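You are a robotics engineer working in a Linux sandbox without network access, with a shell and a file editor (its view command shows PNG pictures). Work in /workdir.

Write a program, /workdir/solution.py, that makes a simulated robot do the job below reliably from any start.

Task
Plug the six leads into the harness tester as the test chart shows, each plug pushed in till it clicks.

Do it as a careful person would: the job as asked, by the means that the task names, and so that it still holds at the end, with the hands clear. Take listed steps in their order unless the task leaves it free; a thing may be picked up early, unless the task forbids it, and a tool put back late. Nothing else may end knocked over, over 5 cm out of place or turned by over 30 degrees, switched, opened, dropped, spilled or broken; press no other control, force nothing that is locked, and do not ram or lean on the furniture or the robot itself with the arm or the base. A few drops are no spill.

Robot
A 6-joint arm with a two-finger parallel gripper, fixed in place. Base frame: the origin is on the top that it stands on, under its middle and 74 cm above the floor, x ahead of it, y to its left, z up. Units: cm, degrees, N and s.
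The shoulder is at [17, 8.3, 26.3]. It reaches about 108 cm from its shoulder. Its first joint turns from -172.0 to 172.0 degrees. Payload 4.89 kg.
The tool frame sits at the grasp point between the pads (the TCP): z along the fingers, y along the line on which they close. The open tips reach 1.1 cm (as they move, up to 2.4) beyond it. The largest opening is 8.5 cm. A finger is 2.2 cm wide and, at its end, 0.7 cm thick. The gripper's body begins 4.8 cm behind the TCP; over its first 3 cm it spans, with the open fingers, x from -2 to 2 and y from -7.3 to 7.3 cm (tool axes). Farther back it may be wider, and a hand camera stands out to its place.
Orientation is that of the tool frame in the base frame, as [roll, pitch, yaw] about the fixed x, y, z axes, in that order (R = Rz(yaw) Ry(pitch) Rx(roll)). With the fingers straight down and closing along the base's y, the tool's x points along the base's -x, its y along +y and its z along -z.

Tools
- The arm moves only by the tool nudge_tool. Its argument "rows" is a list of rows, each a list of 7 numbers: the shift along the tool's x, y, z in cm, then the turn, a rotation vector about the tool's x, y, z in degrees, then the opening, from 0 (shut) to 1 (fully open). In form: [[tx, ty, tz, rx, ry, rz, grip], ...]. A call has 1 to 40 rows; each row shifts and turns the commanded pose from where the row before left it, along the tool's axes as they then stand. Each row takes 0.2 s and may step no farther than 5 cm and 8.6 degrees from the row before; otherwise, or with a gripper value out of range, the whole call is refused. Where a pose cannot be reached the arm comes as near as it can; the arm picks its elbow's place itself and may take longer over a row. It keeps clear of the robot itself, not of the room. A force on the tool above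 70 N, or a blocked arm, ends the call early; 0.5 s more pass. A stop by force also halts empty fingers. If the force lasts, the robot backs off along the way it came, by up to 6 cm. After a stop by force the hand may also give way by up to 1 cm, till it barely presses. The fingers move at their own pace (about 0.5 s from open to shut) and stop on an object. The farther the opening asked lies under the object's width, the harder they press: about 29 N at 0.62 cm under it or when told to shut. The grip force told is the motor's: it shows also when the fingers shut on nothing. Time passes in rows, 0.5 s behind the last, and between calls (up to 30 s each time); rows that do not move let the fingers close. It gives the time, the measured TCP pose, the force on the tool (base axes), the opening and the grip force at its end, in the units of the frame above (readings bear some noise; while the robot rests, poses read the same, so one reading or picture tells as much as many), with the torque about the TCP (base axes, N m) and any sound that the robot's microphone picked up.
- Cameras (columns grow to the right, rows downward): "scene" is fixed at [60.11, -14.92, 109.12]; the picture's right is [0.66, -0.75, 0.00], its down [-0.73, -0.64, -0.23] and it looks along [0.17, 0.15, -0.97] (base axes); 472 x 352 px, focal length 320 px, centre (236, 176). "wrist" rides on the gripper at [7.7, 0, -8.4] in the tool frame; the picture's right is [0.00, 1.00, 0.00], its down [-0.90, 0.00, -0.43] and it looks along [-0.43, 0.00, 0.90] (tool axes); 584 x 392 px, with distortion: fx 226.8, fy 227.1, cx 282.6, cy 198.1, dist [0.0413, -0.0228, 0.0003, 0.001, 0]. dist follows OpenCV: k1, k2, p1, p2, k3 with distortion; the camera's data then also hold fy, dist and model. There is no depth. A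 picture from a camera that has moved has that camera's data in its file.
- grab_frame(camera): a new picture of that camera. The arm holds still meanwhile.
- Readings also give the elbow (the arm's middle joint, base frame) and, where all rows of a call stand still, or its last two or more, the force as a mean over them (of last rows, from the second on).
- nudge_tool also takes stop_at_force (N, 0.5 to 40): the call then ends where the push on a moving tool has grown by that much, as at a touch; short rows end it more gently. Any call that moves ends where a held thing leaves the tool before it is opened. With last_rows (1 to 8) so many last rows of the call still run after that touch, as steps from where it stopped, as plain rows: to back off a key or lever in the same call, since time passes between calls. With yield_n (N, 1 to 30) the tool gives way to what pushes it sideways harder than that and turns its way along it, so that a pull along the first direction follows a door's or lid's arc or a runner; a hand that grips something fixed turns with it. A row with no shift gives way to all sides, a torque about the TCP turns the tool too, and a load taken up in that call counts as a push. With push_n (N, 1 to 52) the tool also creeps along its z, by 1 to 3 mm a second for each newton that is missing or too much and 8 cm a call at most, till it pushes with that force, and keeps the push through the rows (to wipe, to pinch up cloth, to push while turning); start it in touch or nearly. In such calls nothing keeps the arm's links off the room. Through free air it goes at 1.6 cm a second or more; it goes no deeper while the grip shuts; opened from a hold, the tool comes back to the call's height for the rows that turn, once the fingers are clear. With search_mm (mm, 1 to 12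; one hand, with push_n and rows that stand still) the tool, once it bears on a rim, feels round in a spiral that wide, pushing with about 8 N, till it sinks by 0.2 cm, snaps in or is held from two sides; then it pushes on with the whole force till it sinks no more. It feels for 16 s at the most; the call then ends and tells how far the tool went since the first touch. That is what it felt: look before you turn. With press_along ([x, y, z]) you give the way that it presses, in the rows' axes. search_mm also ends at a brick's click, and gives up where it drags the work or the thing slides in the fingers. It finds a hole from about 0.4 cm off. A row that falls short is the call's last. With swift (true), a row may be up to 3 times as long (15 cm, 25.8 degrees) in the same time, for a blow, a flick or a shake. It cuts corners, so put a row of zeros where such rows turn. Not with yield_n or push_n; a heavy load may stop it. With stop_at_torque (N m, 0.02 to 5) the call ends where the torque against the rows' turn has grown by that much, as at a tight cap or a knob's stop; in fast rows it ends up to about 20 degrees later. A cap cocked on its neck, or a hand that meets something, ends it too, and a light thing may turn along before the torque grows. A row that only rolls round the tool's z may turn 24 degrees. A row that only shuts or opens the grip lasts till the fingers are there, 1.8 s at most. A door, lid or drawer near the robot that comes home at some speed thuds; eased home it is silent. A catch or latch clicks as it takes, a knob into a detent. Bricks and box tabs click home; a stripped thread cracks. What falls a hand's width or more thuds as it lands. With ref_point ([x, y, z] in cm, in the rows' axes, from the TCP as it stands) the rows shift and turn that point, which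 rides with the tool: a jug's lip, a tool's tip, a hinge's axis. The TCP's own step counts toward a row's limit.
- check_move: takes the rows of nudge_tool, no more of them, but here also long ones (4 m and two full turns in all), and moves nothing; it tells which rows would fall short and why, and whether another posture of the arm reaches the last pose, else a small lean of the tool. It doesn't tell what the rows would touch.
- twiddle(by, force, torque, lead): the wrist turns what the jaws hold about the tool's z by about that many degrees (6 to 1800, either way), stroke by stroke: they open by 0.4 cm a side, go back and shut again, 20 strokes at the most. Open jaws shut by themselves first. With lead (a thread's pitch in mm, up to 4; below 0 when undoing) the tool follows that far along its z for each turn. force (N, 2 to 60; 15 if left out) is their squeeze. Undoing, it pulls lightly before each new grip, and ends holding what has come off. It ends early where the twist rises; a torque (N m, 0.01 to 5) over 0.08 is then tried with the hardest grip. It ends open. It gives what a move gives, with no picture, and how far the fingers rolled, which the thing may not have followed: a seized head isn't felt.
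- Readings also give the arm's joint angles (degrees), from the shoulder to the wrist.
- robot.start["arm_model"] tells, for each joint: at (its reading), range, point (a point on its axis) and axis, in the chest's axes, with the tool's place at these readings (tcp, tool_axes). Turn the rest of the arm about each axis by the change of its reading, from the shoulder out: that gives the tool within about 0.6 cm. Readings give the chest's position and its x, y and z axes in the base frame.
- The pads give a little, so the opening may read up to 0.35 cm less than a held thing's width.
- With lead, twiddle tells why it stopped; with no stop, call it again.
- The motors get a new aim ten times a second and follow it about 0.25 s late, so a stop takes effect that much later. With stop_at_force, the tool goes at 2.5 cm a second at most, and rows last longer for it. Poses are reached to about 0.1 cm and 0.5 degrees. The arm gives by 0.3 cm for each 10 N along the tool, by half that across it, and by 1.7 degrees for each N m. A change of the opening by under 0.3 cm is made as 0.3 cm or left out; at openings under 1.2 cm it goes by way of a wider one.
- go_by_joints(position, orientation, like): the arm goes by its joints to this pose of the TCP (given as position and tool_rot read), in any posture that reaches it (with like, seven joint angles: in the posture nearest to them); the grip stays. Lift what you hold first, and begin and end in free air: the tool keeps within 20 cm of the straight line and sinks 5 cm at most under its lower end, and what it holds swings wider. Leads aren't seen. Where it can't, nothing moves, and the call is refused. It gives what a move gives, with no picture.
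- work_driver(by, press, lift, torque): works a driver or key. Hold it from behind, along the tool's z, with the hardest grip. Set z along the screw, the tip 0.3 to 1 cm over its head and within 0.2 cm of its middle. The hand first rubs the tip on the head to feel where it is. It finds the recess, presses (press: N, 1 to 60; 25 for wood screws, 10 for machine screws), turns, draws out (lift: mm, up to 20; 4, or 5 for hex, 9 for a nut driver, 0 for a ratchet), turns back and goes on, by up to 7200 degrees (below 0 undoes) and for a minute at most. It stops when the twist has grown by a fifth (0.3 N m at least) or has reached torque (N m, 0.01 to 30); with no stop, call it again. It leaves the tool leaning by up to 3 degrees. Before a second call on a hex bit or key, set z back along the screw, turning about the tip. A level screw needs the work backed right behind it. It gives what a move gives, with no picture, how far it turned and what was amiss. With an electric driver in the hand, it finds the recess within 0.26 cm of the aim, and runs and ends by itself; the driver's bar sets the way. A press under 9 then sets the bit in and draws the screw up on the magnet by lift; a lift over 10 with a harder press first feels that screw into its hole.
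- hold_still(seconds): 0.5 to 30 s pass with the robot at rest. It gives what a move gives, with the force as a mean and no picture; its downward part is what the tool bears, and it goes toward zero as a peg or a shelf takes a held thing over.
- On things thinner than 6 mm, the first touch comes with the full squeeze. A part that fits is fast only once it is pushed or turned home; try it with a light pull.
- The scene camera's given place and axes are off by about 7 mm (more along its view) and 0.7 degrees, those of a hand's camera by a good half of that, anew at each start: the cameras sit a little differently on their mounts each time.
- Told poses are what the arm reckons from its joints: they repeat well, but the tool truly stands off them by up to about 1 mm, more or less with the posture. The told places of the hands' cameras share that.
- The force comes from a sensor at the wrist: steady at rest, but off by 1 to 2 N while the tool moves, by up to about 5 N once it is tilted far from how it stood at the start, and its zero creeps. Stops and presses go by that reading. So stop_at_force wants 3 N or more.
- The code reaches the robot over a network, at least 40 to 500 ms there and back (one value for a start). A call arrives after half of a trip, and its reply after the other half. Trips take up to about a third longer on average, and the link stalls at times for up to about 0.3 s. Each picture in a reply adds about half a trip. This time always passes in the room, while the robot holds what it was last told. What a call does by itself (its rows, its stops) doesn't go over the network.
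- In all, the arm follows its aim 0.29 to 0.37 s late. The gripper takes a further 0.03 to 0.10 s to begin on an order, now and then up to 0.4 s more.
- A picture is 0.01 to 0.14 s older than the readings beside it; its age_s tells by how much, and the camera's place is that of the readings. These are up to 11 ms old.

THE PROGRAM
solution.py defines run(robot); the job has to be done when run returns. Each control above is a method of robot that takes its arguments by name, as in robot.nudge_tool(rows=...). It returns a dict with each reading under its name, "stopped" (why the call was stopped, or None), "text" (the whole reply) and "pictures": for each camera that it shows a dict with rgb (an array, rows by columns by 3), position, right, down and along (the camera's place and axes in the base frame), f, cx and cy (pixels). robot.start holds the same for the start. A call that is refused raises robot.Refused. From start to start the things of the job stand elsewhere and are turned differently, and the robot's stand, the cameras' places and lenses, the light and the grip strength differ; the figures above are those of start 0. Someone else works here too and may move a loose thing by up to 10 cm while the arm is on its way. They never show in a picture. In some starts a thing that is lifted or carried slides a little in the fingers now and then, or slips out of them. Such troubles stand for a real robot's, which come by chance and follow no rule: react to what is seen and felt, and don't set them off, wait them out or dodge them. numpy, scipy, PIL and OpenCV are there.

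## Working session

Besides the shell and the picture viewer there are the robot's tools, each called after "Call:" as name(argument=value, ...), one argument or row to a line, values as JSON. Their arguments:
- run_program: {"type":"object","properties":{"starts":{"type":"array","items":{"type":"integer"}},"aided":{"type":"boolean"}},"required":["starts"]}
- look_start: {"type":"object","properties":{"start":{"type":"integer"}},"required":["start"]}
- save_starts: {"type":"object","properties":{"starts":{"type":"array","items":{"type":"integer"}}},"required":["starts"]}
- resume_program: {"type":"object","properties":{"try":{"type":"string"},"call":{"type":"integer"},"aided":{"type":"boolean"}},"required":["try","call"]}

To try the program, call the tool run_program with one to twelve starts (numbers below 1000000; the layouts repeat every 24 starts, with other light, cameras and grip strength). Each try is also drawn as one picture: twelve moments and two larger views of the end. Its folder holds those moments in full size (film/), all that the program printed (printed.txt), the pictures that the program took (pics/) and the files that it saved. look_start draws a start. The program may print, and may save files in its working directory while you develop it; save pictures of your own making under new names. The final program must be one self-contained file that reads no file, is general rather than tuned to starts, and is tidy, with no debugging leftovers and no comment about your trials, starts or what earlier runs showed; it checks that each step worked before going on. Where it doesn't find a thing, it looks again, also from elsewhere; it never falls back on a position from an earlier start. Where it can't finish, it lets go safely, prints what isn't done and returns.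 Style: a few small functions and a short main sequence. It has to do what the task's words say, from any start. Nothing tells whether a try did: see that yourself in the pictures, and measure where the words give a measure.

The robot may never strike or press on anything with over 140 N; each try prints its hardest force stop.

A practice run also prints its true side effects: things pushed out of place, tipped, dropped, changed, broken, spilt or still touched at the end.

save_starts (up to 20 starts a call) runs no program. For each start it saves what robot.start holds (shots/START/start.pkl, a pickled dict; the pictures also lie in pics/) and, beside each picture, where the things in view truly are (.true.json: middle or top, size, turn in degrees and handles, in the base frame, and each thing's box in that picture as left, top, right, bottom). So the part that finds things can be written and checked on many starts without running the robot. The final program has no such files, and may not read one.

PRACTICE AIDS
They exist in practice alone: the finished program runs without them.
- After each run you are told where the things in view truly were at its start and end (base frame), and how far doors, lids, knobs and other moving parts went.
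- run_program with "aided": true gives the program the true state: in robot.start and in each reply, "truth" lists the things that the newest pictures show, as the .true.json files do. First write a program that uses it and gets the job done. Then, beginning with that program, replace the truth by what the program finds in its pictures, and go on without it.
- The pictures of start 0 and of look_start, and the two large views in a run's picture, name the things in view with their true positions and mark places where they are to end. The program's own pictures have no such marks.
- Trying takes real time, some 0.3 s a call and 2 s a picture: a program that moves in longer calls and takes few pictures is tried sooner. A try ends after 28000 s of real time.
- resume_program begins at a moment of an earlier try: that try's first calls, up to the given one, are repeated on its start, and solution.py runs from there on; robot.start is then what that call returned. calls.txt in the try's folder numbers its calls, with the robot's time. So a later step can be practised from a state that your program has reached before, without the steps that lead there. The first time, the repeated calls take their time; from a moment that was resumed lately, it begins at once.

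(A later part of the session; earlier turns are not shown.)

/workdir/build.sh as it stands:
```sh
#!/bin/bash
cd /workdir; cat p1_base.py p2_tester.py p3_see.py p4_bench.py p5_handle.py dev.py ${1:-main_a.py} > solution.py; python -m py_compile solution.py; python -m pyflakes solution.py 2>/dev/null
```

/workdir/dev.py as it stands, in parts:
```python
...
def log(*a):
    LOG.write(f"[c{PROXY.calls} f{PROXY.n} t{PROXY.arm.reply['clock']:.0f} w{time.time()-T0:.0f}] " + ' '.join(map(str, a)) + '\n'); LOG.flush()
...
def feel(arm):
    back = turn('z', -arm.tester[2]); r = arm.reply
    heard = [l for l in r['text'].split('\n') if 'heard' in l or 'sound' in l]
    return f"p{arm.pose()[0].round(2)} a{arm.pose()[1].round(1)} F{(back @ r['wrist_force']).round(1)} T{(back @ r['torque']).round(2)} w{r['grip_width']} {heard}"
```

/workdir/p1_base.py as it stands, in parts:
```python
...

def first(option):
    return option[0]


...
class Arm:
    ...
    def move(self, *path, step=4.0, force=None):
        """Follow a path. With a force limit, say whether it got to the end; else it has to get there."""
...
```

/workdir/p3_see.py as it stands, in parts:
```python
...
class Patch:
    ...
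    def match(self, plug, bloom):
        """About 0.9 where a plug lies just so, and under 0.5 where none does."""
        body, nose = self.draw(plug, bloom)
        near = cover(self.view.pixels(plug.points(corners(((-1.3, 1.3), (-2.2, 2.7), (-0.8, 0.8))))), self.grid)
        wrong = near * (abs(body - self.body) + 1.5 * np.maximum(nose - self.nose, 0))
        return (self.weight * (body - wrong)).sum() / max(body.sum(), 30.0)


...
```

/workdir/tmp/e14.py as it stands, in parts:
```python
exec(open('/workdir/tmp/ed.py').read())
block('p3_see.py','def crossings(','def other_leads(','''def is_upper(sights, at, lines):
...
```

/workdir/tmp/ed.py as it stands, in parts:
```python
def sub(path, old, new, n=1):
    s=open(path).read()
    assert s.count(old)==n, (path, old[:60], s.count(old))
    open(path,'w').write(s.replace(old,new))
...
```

```bash
cd /workdir && sed -n 401,800p p5_handle.py; cat dev.py main_a.py
```

```text
        raise Trouble(f"the {colour} plug is not in its place between the fingers")
    aside = (fitted.place - plug.place) @ view.axes[:, 0]
    if fitted.match > 0.7 and abs(aside) < 0.3 and abs(turned) < 3:
        arm.centre_camera(aside)
        log("aside", round(aside, 2), arm.mount[0].round(2))
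    place = grasp.plug.points([-0.45 * np.radians(turned), slid, 0])
    return replace(grasp, plug=Plug(colour, place, grasp.plug.angles + [turned, 0, 0]))


def press(bench, grasp, socket, lean):
    """Push a held plug at its socket, and rock it where it sticks; says whether it clicked, and how deep it went."""
    arm = bench.arm
    for pitch in (0, 6, -6):
        heard, nose = len(arm.sounds), grasp.carried(*arm.pose()).points(NOSE_TIP)
        angles = lean + [0, 0, pitch]
        arm.move(grasp.carrying(nose, angles), grasp.carrying(nose * [1, 0, 1] + [0, 2.3, 0], angles),
                 step=0.15, force=22 + abs(lean[0]))
        depth = grasp.carried(*arm.pose()).points(NOSE_TIP)[1]
        log("push", socket, (0, 0, pitch), (grasp.carried(*arm.pose()).points(NOSE_TIP) - socket_place(socket)).round(2), arm.reply["grip_width"], arm.sounds[heard:], bool(arm.reply["stopped"]), lean.round(1))
        if arm.sounds[heard:][-1:] == ["snap"]:
            return True, depth
        if arm.reply["grip_width"] < 1.5 or depth > 1.2:
            raise Trouble(f"the plug gave way in the fingers at {socket}")
        if depth < 0.25 or not arm.reply["stopped"] or abs(lean[0]) > 2:
            break
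    return False, depth


def is_wedged(arm):
    """Whether the held plug resists a small move to the side."""
    start = arm.pose()
    free = arm.shift([-0.6 * np.sign(start[0][0]), 0, 0], step=0.1, force=6)
    arm.move(start, step=0.2, force=20)
    return not free


def push_home(bench, grasp, socket):
    """Get a held plug into its socket, aiming about the best place so far till it enters; says whether it clicked."""
    arm, aim, deepest = bench.arm, socket_place(socket) + [0, -0.7, -0.05], 0.25
    for x, z, roll in AIMS:
        lean = seat_angles(arm, grasp, socket, roll)
        if lean is None:
            continue
        nose = grasp.carried(*arm.pose()).points(NOSE_TIP)
        out = [grasp.carrying(nose * [1, 0, 1] + [0, -0.7, 0], lean)] if nose[1] > -0.7 else []
        arm.move(*out, grasp.carrying(aim + [x, 0, z], lean), step=0.5, force=25 if out else 10)
        clicked, depth = press(bench, grasp, socket, lean)
        if clicked or depth > 0.3 and is_wedged(arm):
            return clicked
        if depth > deepest:
            aim, deepest = aim + [x, 0, z], depth
    raise Trouble(f"the plug did not enter {socket}")


def slide_out(bench, grasp, sights):
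    """Slide a held plug low over the bench till no other lead lies on it and it can be lifted; gives the grasp there."""
    beside = lattice(((-1.35, 1.35), (-4.0, 2.6), (0.4, 2.8)), (2, 34, 3))
    options = []
    for across, along in itertools.product((0, -2.5, 2.5), (0, -2, 2, -3.5, 3.5, -5, 5)):
        pose = grasp.place + turn("z", grasp.plug.angles[0]) @ [across, along, 0.4], grasp.angles
        plug = grasp.carried(*pose)
        is_clear = plug.points(NOSE)[:, 1].max() < -0.7 and bench.is_free(*pose, 2.0)
        if across == along == 0 or is_clear and along * grasp.run_up >= 0 and not bench.strains(grasp.place, pose[0]):
            options.append((7 * clutter(sights, plug.points(beside), plug.colour) + 0.5 * swept_clutter(grasp, [pose], sights)
                            + 0.03 * abs(along) + 0.06 * abs(across) + 0.3 * bool(grasp.run_up and not along)
                            + (not is_clear), across, along, pose))
    log("out", [(round(float(o[0]), 2), *o[1:3]) for o in (options[0], min(options))])
    pose = min(options)[-1]
    bench.arm.move(pose, **pace(bench, pose[0]))
    place, angles = raised(pose, -0.4)
    return replace(grasp, place=place, plug=grasp.carried(place, angles))


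def carry(bench, grasp, socket):
    """Bring a held plug before its socket; where its lead catches, take another way."""
    for way in ways_to_socket(bench, grasp, socket):
        if bench.arm.move(*way, **pace(bench, grasp.plug.place)):
            return
        log("caught", feel(bench.arm))
        if bench.arm.reply["grip_width"] < 1.5:
            raise Trouble(f"the {grasp.plug.colour} plug slipped from the fingers")
    raise Trouble(f"the {grasp.plug.colour} plug did not get to {socket}")


def regrip(bench, grasp, plug):
    """Open the fingers and shut them anew on a plug that lies so; gives that grasp, or None where there is no room."""
    place, angles = grasp.carrying(plug.points(NOSE_TIP), plug.angles)
    if not bench.is_free(place, angles, grasp.opening):
        return None
    bench.arm.grip(grasp.opening)
    bench.arm.move((place, angles), force=6)
    bench.arm.grip(0.0)
    log("regrip", plug.angles.round(), bench.arm.reply["grip_width"])
    return replace(grasp, place=place, angles=angles, plug=plug)


def pick_up(bench, planned):
    """Take a plug, and again where it stands on an edge or has moved in the fingers; gives the grasp as it came out."""
    grasp, width = planned, take(bench, planned)
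    log("grasp", grasp.angles.round(1), grasp.opening, "run-up", grasp.run_up, round(grasp.cost, 2), width, grasp.is_direct)
    for roll in (14, -14, 28, -28) if 2.09 < width < 2.55 else ():
        if abs(bench.arm.reply["grip_width"] - PLUG_WIDTH) > 0.1:
            grasp = regrip(bench, planned, twisted(planned.plug, 0, roll)) or grasp
    try:
        held = check_hold(bench, grasp)
        has_moved = np.linalg.norm(held.plug.place - grasp.plug.place) > 0.28 or abs(held.plug.angles - grasp.plug.angles)[0] > 1.8
        again = has_moved and regrip(bench, grasp, held.plug)
        return check_hold(bench, again) if again else held
    except Trouble:
        back_out(bench, planned)
        raise


def set_aside(bench, grasp, sights, socket):
    """Lay a held plug on a free spot; one that lay on its side is rolled on the way."""
    spots = [spot for _, spot in free_spots(bench, grasp.plug, sights, socket)[:30]]
    spots.sort(key=lambda spot: bench.strains(grasp.plug.place, spot.place))
    roll = bench.chance.choice((-30, 30)) if bench.arm.reply["grip_width"] < 1.78 else 0
    lay_down(bench, grasp, [*spots[:2], grasp.plug], roll)
    let_go(bench)


def insert(bench, grasp, sights, socket):
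    """Take a plug, carry it to its socket and push it home. One held amiss is set aside, and one that fails put back."""
    grasp = slide_out(bench, pick_up(bench, grasp), sights)
    bench.landings.pop()
    if not (grasp.is_direct and grasp.nose_room() > 1.05 and -0.12 < bench.arm.reply["grip_width"] - PLUG_WIDTH < 0.2):
        return set_aside(bench, grasp, sights, socket)
    try:
        carry(bench, grasp, socket)
        grasp = check_hold(bench, grasp)
        clicked = push_home(bench, grasp, socket)
    except Trouble as trouble:
        log("failed", trouble)
        lay_down(bench, grasp, [grasp.plug])
        raise
    let_go(bench)
    if not clicked:
        return reseat(bench, socket)
    bench.seated.add(socket)
    if abs(grasp.carried(*bench.arm.pose()).angles[0]) > 2:
        tamp(bench, socket)


# ---------------------------------------------------------------- plugs that stick in their sockets

def grasp_in_socket(bench, socket, gap, from_behind=False):
    """A grasp on a plug that stands so far out of its socket: on its sides, or behind its shoulders."""
    for roll, tilt in itertools.product((0, -3.5, 3.5, -7, 7, -9, 9), (32, 42, 22)):
        plug = Plug(COLOUR_OF[socket], socket_place(socket) + [0, SEATED_Y - gap, 0], np.array([0.0, roll, 0.0]))
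        behind = {"front": BODY[0, 1], "lift": LYING_Z - 2 * PAD_HALF * np.sin(np.radians(tilt))}
        grasp = plug_grasp(plug, tilt, **behind if from_behind else {})
        if bench.can_take(grasp, ignore_seated=True) and bench.arm.in_reach(grasp.place + [0, 1.5, 0], grasp.angles):
            return grasp
    raise Trouble(f"the plug in {socket} is out of reach")


def tamp(bench, socket):
    """Push the plug in a socket on from behind, a fingertip on each side of its cable; says whether it clicked."""
    arm, heard = bench.arm, len(bench.arm.sounds)
    take(bench, grasp_in_socket(bench, socket, 1.1, from_behind=True), opening=1.0)
    arm.shift([0, 2.5, 0], step=0.15, force=24)
    log("tamp", socket, arm.sounds[heard:], feel(arm)[:22])
    arm.shift([0, -0.9, 0], step=0.5, force=24)
    let_go(bench)
    return "snap" in arm.sounds[heard:]


def reseat(bench, socket):
    """Push home a plug that sticks short of its seat; one that stays stuck is drawn out for a new try."""
    clicked = socket in bench.seated
    bench.seated.discard(socket)
    for _ in range(3):
        clicked |= tamp(bench, socket)
        gap = bench.look_at_sockets([socket])[0].get(socket)
        if gap is None:
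            return
        if clicked and gap < FLUSH:
            return bench.seated.add(socket)
    grasp = grasp_in_socket(bench, socket, gap)
    if abs(take(bench, grasp) - PLUG_WIDTH) < 0.25:
        lay_down(bench, grasp, [Plug(grasp.plug.colour, np.array([0.8 * grasp.place[0], -12, LYING_Z]), np.zeros(3))])
    raise Trouble(f"the plug did not click into {socket}")


def check_sockets(bench, names):
    """Look at some sockets, and push home the plugs that stick in them short of the click; says whether all was well."""
    gaps, _ = bench.look_at_sockets(names)
    doubtful = [name for name in names if name not in bench.seated or gaps.get(name, np.inf) > FLUSH]
    bench.seated -= set(doubtful) - set(gaps)
    for name in [name for name in doubtful if name in gaps]:
        try:
            reseat(bench, name)
        except Trouble as trouble:
            log("TROUBLE", trouble)
            let_go(bench)
    return not doubtful


def press_flush(bench):
    """Push once more on plugs that stand askew or out farther than the rest; a black outline comes out a little short."""
    for _ in range(2):
        gaps, skews = bench.look_at_sockets(bench.seated)
        gaps = {name: gap + 0.07 * (COLOUR_OF[name] == "black") for name, gap in gaps.items()}
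        proud = [name for name, gap in gaps.items() if gap > np.median(list(gaps.values())) + 0.07 or skews[name] > 0.15]
        for name in proud:
            tamp(bench, name)
        if not proud:
            return


# ---------------------------------------------------------------- drawing a lead out of the way

def hook_pose(place, heading):
    """The pose that has the fingertips just over the bench at some place, and lower beyond the bench's edge."""
    axes = hand_axes((heading, 0, HOOK_TILT))
    height = 0.04 if place[1] > BENCH_FRONT - 6 else -0.4
    return [*place[:2], height - PAD_HALF * axes[2, 0]] - TIP * axes[:, 2], np.array([heading, 0, HOOK_TILT])


def hook_start(plugs, sights):
    """A bare place between the two legs of a loose lead and the place of its bend, or None."""
    footprint = lattice(((-1.3, 1.3), (-1.3, 1.3), (0.1, 0.4)), (9, 9, 2))
    legs = [[point for point, _, _ in trace_cable(sights, plug, 15)] for plug in plugs]
    for step, (left, right) in reversed(list(enumerate(zip(*legs)))[7:]):
        place = (left + right) / 2 * [1, 1, 0]
        if 3.2 < np.linalg.norm(left - right) < 9 and place[1] > BENCH_FRONT + 1 and clutter(sights, place + footprint) < 0.06:
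            rod = place - (plugs[0].place + plugs[1].place) / 2 * [1, 1, 0]
            return place, place + (18 - step) * rod / np.linalg.norm(rod)
    return None


def drags(bench, plugs, sights):
    """Ways to draw a loose lead to the front by its bend: each a cost, the plugs as they would trail, and a path."""
    start = hook_start(plugs, sights)
    if start is None:
        return
    (landing, bend), colour = start, plugs[0].colour
    heading = np.degrees(np.arctan2(bend[0] - landing[0], landing[1] - bend[1]))
    body, fingers, room = (lattice(((-half, half), span, (-0.6, 0)), (13, 13, 2))
                           for half, span in ((1.0, (-2, 0)), (2.6, (-2, 0)), (2.4, (-3.5, 2.5))))
    for way in (0, -18, 18):
        path = [hook_pose(landing, heading), hook_pose(bend, heading)]
        cost = 0.2 + 0.003 * abs(way) + 0.3 * sum(np.linalg.norm(landing - old) < 3 for old, _ in bench.landings)
        for far in range(2, 25, 2):
            swing = (way - heading) * (1 - np.exp(-far / 18))
            place = bend - far * turn("z", way)[:, 1]
            path = path + [hook_pose(place, heading + swing)]
            trailing = [Plug(colour, place + turn("z", swing) @ (plug.place - bend), plug.angles + [swing, 0, 0])
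                        for plug in plugs]
            cost += 0.01 + 2 * sum(clutter(sights, plug.points(body), colour) for plug in trailing)
            cost += 4 * clutter(sights, place + LYING_Z * UP + fingers @ turn("z", heading + swing).T, colour)
            if cost > 0.7 or min(plug.place[1] for plug in trailing) < PARKING_Y or not bench.is_free(*raised(path[-1], 1), HOOK_OPENING):
                break
            yield cost + 4 * sum(clutter(sights, plug.points(room), colour) for plug in trailing), trailing, path


def draw_back(bench, path):
    """Set the shut fingers down inside a lead's bend, open them to its width and draw it along a path."""
    arm = bench.arm
    bench.landings.append((path[0][0] * [1, 1, 0], UP))
    bench.travel(raised(path[0], APPROACH), 0.6)
    arm.move(raised(path[0], 2))
    if arm.move(raised(path[0], 0.2), step=0.5, force=6):
        arm.grip(HOOK_OPENING)
        if not arm.move(*path, step=0.5, force=8):
            log("hook stopped", feel(arm), path[-1][0].round(1))
        arm.shift(0.8 * turn("z", arm.pose()[1][0])[:, 1] + 0.2 * UP, step=0.5, force=8)
    arm.grip(1.6)
    let_go(bench)


# ---------------------------------------------------------------- what to do next

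def pair_ends(plugs, sockets):
    """Loose plugs with their sockets, the left one with A. First comes the one that spreads the lead more."""
    if len(sockets) == 1 or len(plugs) == 1:
        return [(plugs[0], min(sockets, key=lambda name: abs(socket_place(name)[0] - plugs[0].place[0])))]
    right = sum(plug.axes[:, 0] for plug in plugs) + [0.3, 0, 0]
    left, right = sorted(plugs, key=lambda plug: plug.place @ right)
    spreads = [np.linalg.norm(socket_place(name) - other.place) for name, other in zip(sockets, (right, left))]
    ends = [(left, sockets[0]), (right, sockets[1])][::1 if spreads[0] > spreads[1] else -1]
    return ends if min(spreads) > 9 else ends[:1]


def fetch_unseen(bench, colour):
    """Draw out by its cable a plug that shows nowhere on the bench, as if it lay beneath its socket."""
    socket = bench.chance.choice(bench.open_sockets(colour))
    plug = Plug(colour, np.array([socket_place(socket)[0], -3.0, LYING_Z]), np.zeros(3))
    if not pull_free(bench, plug, [bench.look_from(plug.place + [side, -4, 22]) for side in (-6, 6)], socket):
        raise Trouble(f"no loose {colour} plug was found")


def plug_in(bench, colour, tries=12):
    """Get one more plug of a lead into its socket, freeing it first where it is awkward; says whether it went."""
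    open_before, pulls, misses = bench.open_sockets(colour), 0, 0
    for attempt in range(tries):
        try:
            plugs = bench.find(colour)
            if not plugs:
                fetch_unseen(bench, colour)
                continue
            ends = pair_ends(plugs, bench.open_sockets(colour))
            plug, socket = ends[attempt // 4 % len(ends)]
            plug, sights = bench.inspect(plug)
            grasp = plan_grasp(bench, plug, sights, socket)
            log("plug", colour, socket, plug.place.round(2), plug.angles.round(1), round(plug.match, 2), grasp and round(grasp.cost, 2), truth_near(bench, plug))
            risk = (grasp.cost if grasp else np.inf) + 0.3 * misses - 0.5 * pulls - 0.6
            pulls += risk > 0
            if not (risk > 0 and pull_free(bench, plug, sights, socket, budget=0.8 + 5 * risk)) and grasp:
                insert(bench, grasp, sights, socket)
        except Trouble as trouble:
            log("TROUBLE", trouble)
            misses += 1
            let_go(bench)
            bench.go_home()
            check_sockets(bench, bench.open_sockets(colour))
        if "pop" in bench.arm.sounds:
            check_sockets(bench, COLOUR_OF)
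            bench.arm.sounds.clear()
        if bench.seated.intersection(open_before):
            return True
    return False


def hindrance(colour, own_plugs, plugs):
    """How much a lead, as it is carried to its sockets and then hangs there, hinders taking some other plugs."""
    swept = [socket_place(name)[0] for name in CHART[colour]] + [plug.place[0] for plug in own_plugs]
    return sum(hides(colour, plug) + 0.18 * (min(swept) < plug.place[0] < max(swept)) for plug in plugs)


def plan_leads(bench, found, sights):
    """The best lead to plug in next, and the path of a drag that should come before it, if any.

    The best order takes upper, begun and entangled leads early, and hinders the other plugs least, where they lie
    or are drawn to. Of two entangled leads the one with more slack comes second. Only a lead that crosses no other is drawn.
    """
    over, options, harm = crossings(sights, found), {}, {}
    for late, plugs in found.items():
        entangled = [other for other in found if {(late, other), (other, late)} <= over]
        is_urgent = entangled or len(bench.open_sockets(late)) == 1 or any(bench.loops_around(plug.place) for plug in plugs)
        options[late] = [(0.0, plugs, None)]
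        if not is_urgent and len(plugs) == 2 and not any(late in pair for pair in over):
            options[late] += drags(bench, plugs, sights)
        for early in found:
            harm[early, late] = (np.array([hindrance(early, found[early], option[1]) for option in options[late]])
                                 + 1.2 * ((late, early) in over) + 0.4 * bool(is_urgent)
                                 + 0.2 * (early in entangled) * max(socket_span(late) - socket_span(early), 0))

    def costs(order):
        return [np.array([option[0] for option in options[late]]) + sum(harm[early, late] for early in order[:number])
                for number, late in enumerate(order)]

    order = min(itertools.permutations(found), key=lambda order: sum(cost.min() for cost in costs(order)))
    chosen = [options[colour][cost.argmin()] for colour, cost in zip(order, costs(order))]
    log({colour: ([(*p.place[:2].round().astype(int).tolist(), round(p.angles[0])) for p in plugs]) for colour, plugs in found.items()})
    log("ORDER", " ".join(f"{colour[:3]}{cost.min():.1f}" + "".join("<" + a[:3] for a, b in over if b == colour) + (f"(drag {option[1][0].place[:2].round()})" if option[2] else "") for colour, cost, option in zip(order, costs(order), chosen)))
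    return order[0], min((option for option in chosen if option[2]), key=first, default=[None])[-1]


def next_lead(bench, colours):
    """Draw back the leads that would come to lie under others, and give the lead to plug in next."""
    for _ in colours:
        colour, path = plan_leads(bench, *bench.survey(colours))
        if path is None:
            break
        try:
            draw_back(bench, path)
        except Trouble as trouble:
            log("TROUBLE", trouble)
            let_go(bench)
    return colour
# ---------------------------------------------------------------- dev only
import pickle, time, traceback
np.set_printoptions(suppress=True, linewidth=200)
CAP = 3200
LOG = open('log.txt', 'w')
class Proxy:
    def __init__(s, robot):
        s._r = robot; s.start = robot.start; s.Refused = robot.Refused; s.n = 0; s.truth = None; s.arm = None; s.calls = 0; s.bench = None
        global PROXY; PROXY = s
    def __getattr__(s, name):
        f = getattr(s._r, name)
        def call(**k):
            r = f(**k); s.calls += 1
            if r.get('clock', 0) > CAP: log('CAPPED', sorted(set(COLOUR_OF) - s.bench.seated)); raise RuntimeError('cap')
            if name == 'grab_frame':
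                s.n += 1; s.truth = r.get('truth'); a = s.arm; pic = dict(r['pictures'][k['camera']])
                pic['rgb'] = cv2.imencode('.png', pic['rgb'])[1]
                pickle.dump(dict(pic=pic, truth=s.truth, tester=a.tester, mount=a.mount, white=a.white, seated={n: COLOUR_OF[n] for n in s.bench.seated} if s.bench else {},
                                 reply={x: a.reply[x] for x in ('position', 'tool_rot', 'grip_width', 'clock', 'joint angles')}, call=s.calls), open(f'f{s.n:03d}.pkl', 'wb'))
            elif r.get('stopped') and 'as much as was asked' not in r['stopped']: log('  stopped:', r['stopped'][:150])
            if 'heard' in r['text'] and 'heard: snap\n' not in r['text'] + '\n': log('  ', [l for l in r['text'].split('\n') if 'heard' in l])
            return r
        return call
_init = Arm.__init__
def _init2(self, robot):
    robot = Proxy(robot); _init(self, robot); robot.arm = self
Arm.__init__ = _init2
_binit = Bench.__init__
def _binit2(self, arm):
    _binit(self, arm); arm.robot.bench = self
    pickle.dump((arm.tester, arm.mount, arm.white, arm.hand), open('calib.pkl', 'wb'))
Bench.__init__ = _binit2
T0 = time.time()
def log(*a):
    LOG.write(f"[c{PROXY.calls} f{PROXY.n} t{PROXY.arm.reply['clock']:.0f} w{time.time()-T0:.0f}] " + ' '.join(map(str, a)) + '\n'); LOG.flush()
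def truth_near(bench, plug):
    t = bench.arm.tester; out = []
    for x in PROXY.truth or []:
        if x['name'] == plug.colour + ' plug':
            p = turn('z', -t[2]) @ (np.array(x['centre']) - [t[0], t[1], 0])
            out.append((np.linalg.norm(p - plug.place), f"TRUE d{(p - plug.place).round(2)} yaw {wrap(x['yaw'] - t[2]):.0f} tilt {x['tilt']} z {x.get('foot_top_z')}"))
    return min(out)[1] if out else ''


def resume(robot, rundir, start, seated=None, opening=FULL_OPEN):
    s = pickle.load(open(f'/workdir/shots/{start % 24}/start.pkl', 'rb'))
    for k in ('arm_model', 'chest position'): robot.start.setdefault(k, s[k])
    arm = Arm(robot)
    arm.tester, arm.mount, arm.white, arm.hand = pickle.load(open(f'/workdir/runs/{rundir}/calib.pkl', 'rb'))
    arm.opening = opening
    bench = Bench(arm); bench.seated = set(seated or ())
    return arm, bench
def feel(arm):
    back = turn('z', -arm.tester[2]); r = arm.reply
    heard = [l for l in r['text'].split('\n') if 'heard' in l or 'sound' in l]
    return f"p{arm.pose()[0].round(2)} a{arm.pose()[1].round(1)} F{(back @ r['wrist_force']).round(1)} T{(back @ r['torque']).round(2)} w{r['grip_width']} {heard}"
# ---------------------------------------------------------------- the job

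def plug_all(bench):
    """Plug in one lead after the other; a lead that will not go in is left for the next round."""
    stuck = set()
    for _ in range(2 * len(CHART)):
        colours = [colour for colour in CHART if bench.open_sockets(colour) and colour not in stuck]
        if not colours:
            break
        colour = next_lead(bench, colours)
        log("LEAD", colour)
        if not all(plug_in(bench, colour) for _ in range(2) if bench.open_sockets(colour)):
            stuck.add(colour)


def withdraw(bench):
    """Let go and bring the hand clear of the work."""
    with contextlib.suppress(Trouble):
        let_go(bench)
    with contextlib.suppress(Trouble):
        bench.go_home()
        bench.arm.shift(10 * UP)


def run(robot):
    arm = Arm(robot)
    try:
        calibrate(arm)
    except Trouble as trouble:
        print(f"Not done: no lead is plugged in, since {trouble}.")
        return
    bench = Bench(arm)
    for _ in range(ROUNDS):
        try:
            plug_all(bench)
            press_flush(bench)
            if check_sockets(bench, COLOUR_OF):
                break
        except Trouble as trouble:
            print(f"Trouble: {trouble}.")
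            withdraw(bench)
    withdraw(bench)
    left = [f"{colour} in {name}" for name, colour in COLOUR_OF.items() if name not in bench.seated]
    log("SEATED", len(bench.seated), left)
    print(f"Not done: {', '.join(left)}." if left else "All twelve plugs have clicked in and sit as the chart shows.")
```

```bash
cd /workdir && mkdir -p old/v8e && cp p1_base.py p2_tester.py p3_see.py p4_bench.py p5_handle.py main_a.py dev.py old/v8e/ && python - <<'EOF'
exec(open('/workdir/tmp/ed.py').read())
import re
sub('p1_base.py','''def first(option):
    return option[0]
''','''def cost_of(option):
    return option[0]
''')
s=open('p5_handle.py').read()
print(s.count('key=first'))
s=s.replace('key=first','key=cost_of')
open('p5_handle.py','w').write(s)
sub('p5_handle.py','''        if not arm.move(*path, step=0.5, force=8):
            log("hook stopped", feel(arm), path[-1][0].round(1))
''','''        arm.move(*path, step=0.5, force=8)
        log("hook end", bool(arm.reply["stopped"]), feel(arm), path[-1][0].round(1))
''')
EOF
cat > final.sh <<'EOF'
#!/bin/bash
# tidy build without logging -> ${1:-solution.py}
cd /workdir; python - ${1:-solution.py} <<'PY'
import sys,re
parts=[]
for f in 'p1_base.py p2_tester.py p3_see.py p4_bench.py p5_handle.py main_a.py'.split():
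    s=open(f).read()
    s=re.sub(r'except Trouble as trouble:(\n\s*log\()',r'except Trouble:\1',s)
    parts.append(''.join(l for l in s.splitlines(True) if not re.match(r'\s*log\(',l)).strip('\n'))
open(sys.argv[1],'w').write('\n\n\n'.join(parts)+'\n')
PY
python -m py_compile ${1:-solution.py}; python -m pyflakes ${1:-solution.py}; grep -n 'log(\|truth\|feel(' ${1:-solution.py}; awk 'length>128{print FILENAME": "FNR": "length}' ${1:-solution.py}; wc ${1:-solution.py}
EOF
./final.sh tmp/final_try.py; ./build.sh; grep -n "first" p*.py main_a.py | grep -v '"""' | head -20
```

```text
4
tmp/final_try.py: 267: 137
tmp/final_try.py: 276: 139
tmp/final_try.py: 1101: 129
tmp/final_try.py: 1194: 132
tmp/final_try.py: 1367: 131
tmp/final_try.py: 1511: 138
 1669 11009 86525 tmp/final_try.py
p1_base.py:224:        for first in range(0, len(poses) - 1, 40):
p1_base.py:225:            stretch = poses[first:first + 41]
p4_bench.py:131:        first = (near[0], min(near[1] - 3, -8), 27)
p4_bench.py:132:        for camera in [first] + sorted(SURVEY, key=lambda camera: abs(camera[0] - first[0])):
p5_handle.py:67:def cheapest_first(grasps):
p5_handle.py:144:    return next((grasp for grasp in cheapest_first(options)
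p5_handle.py:211:    return next((grasp.cost for grasp in cheapest_first(grasps) if bench.can_take(grasp)), 2.0)
p5_handle.py:254:    return filter(bench.can_take, cheapest_first(options))
p5_handle.py:300:    return filter(bench.can_take, cheapest_first(options))
python3.13: No module named pyflakes
```

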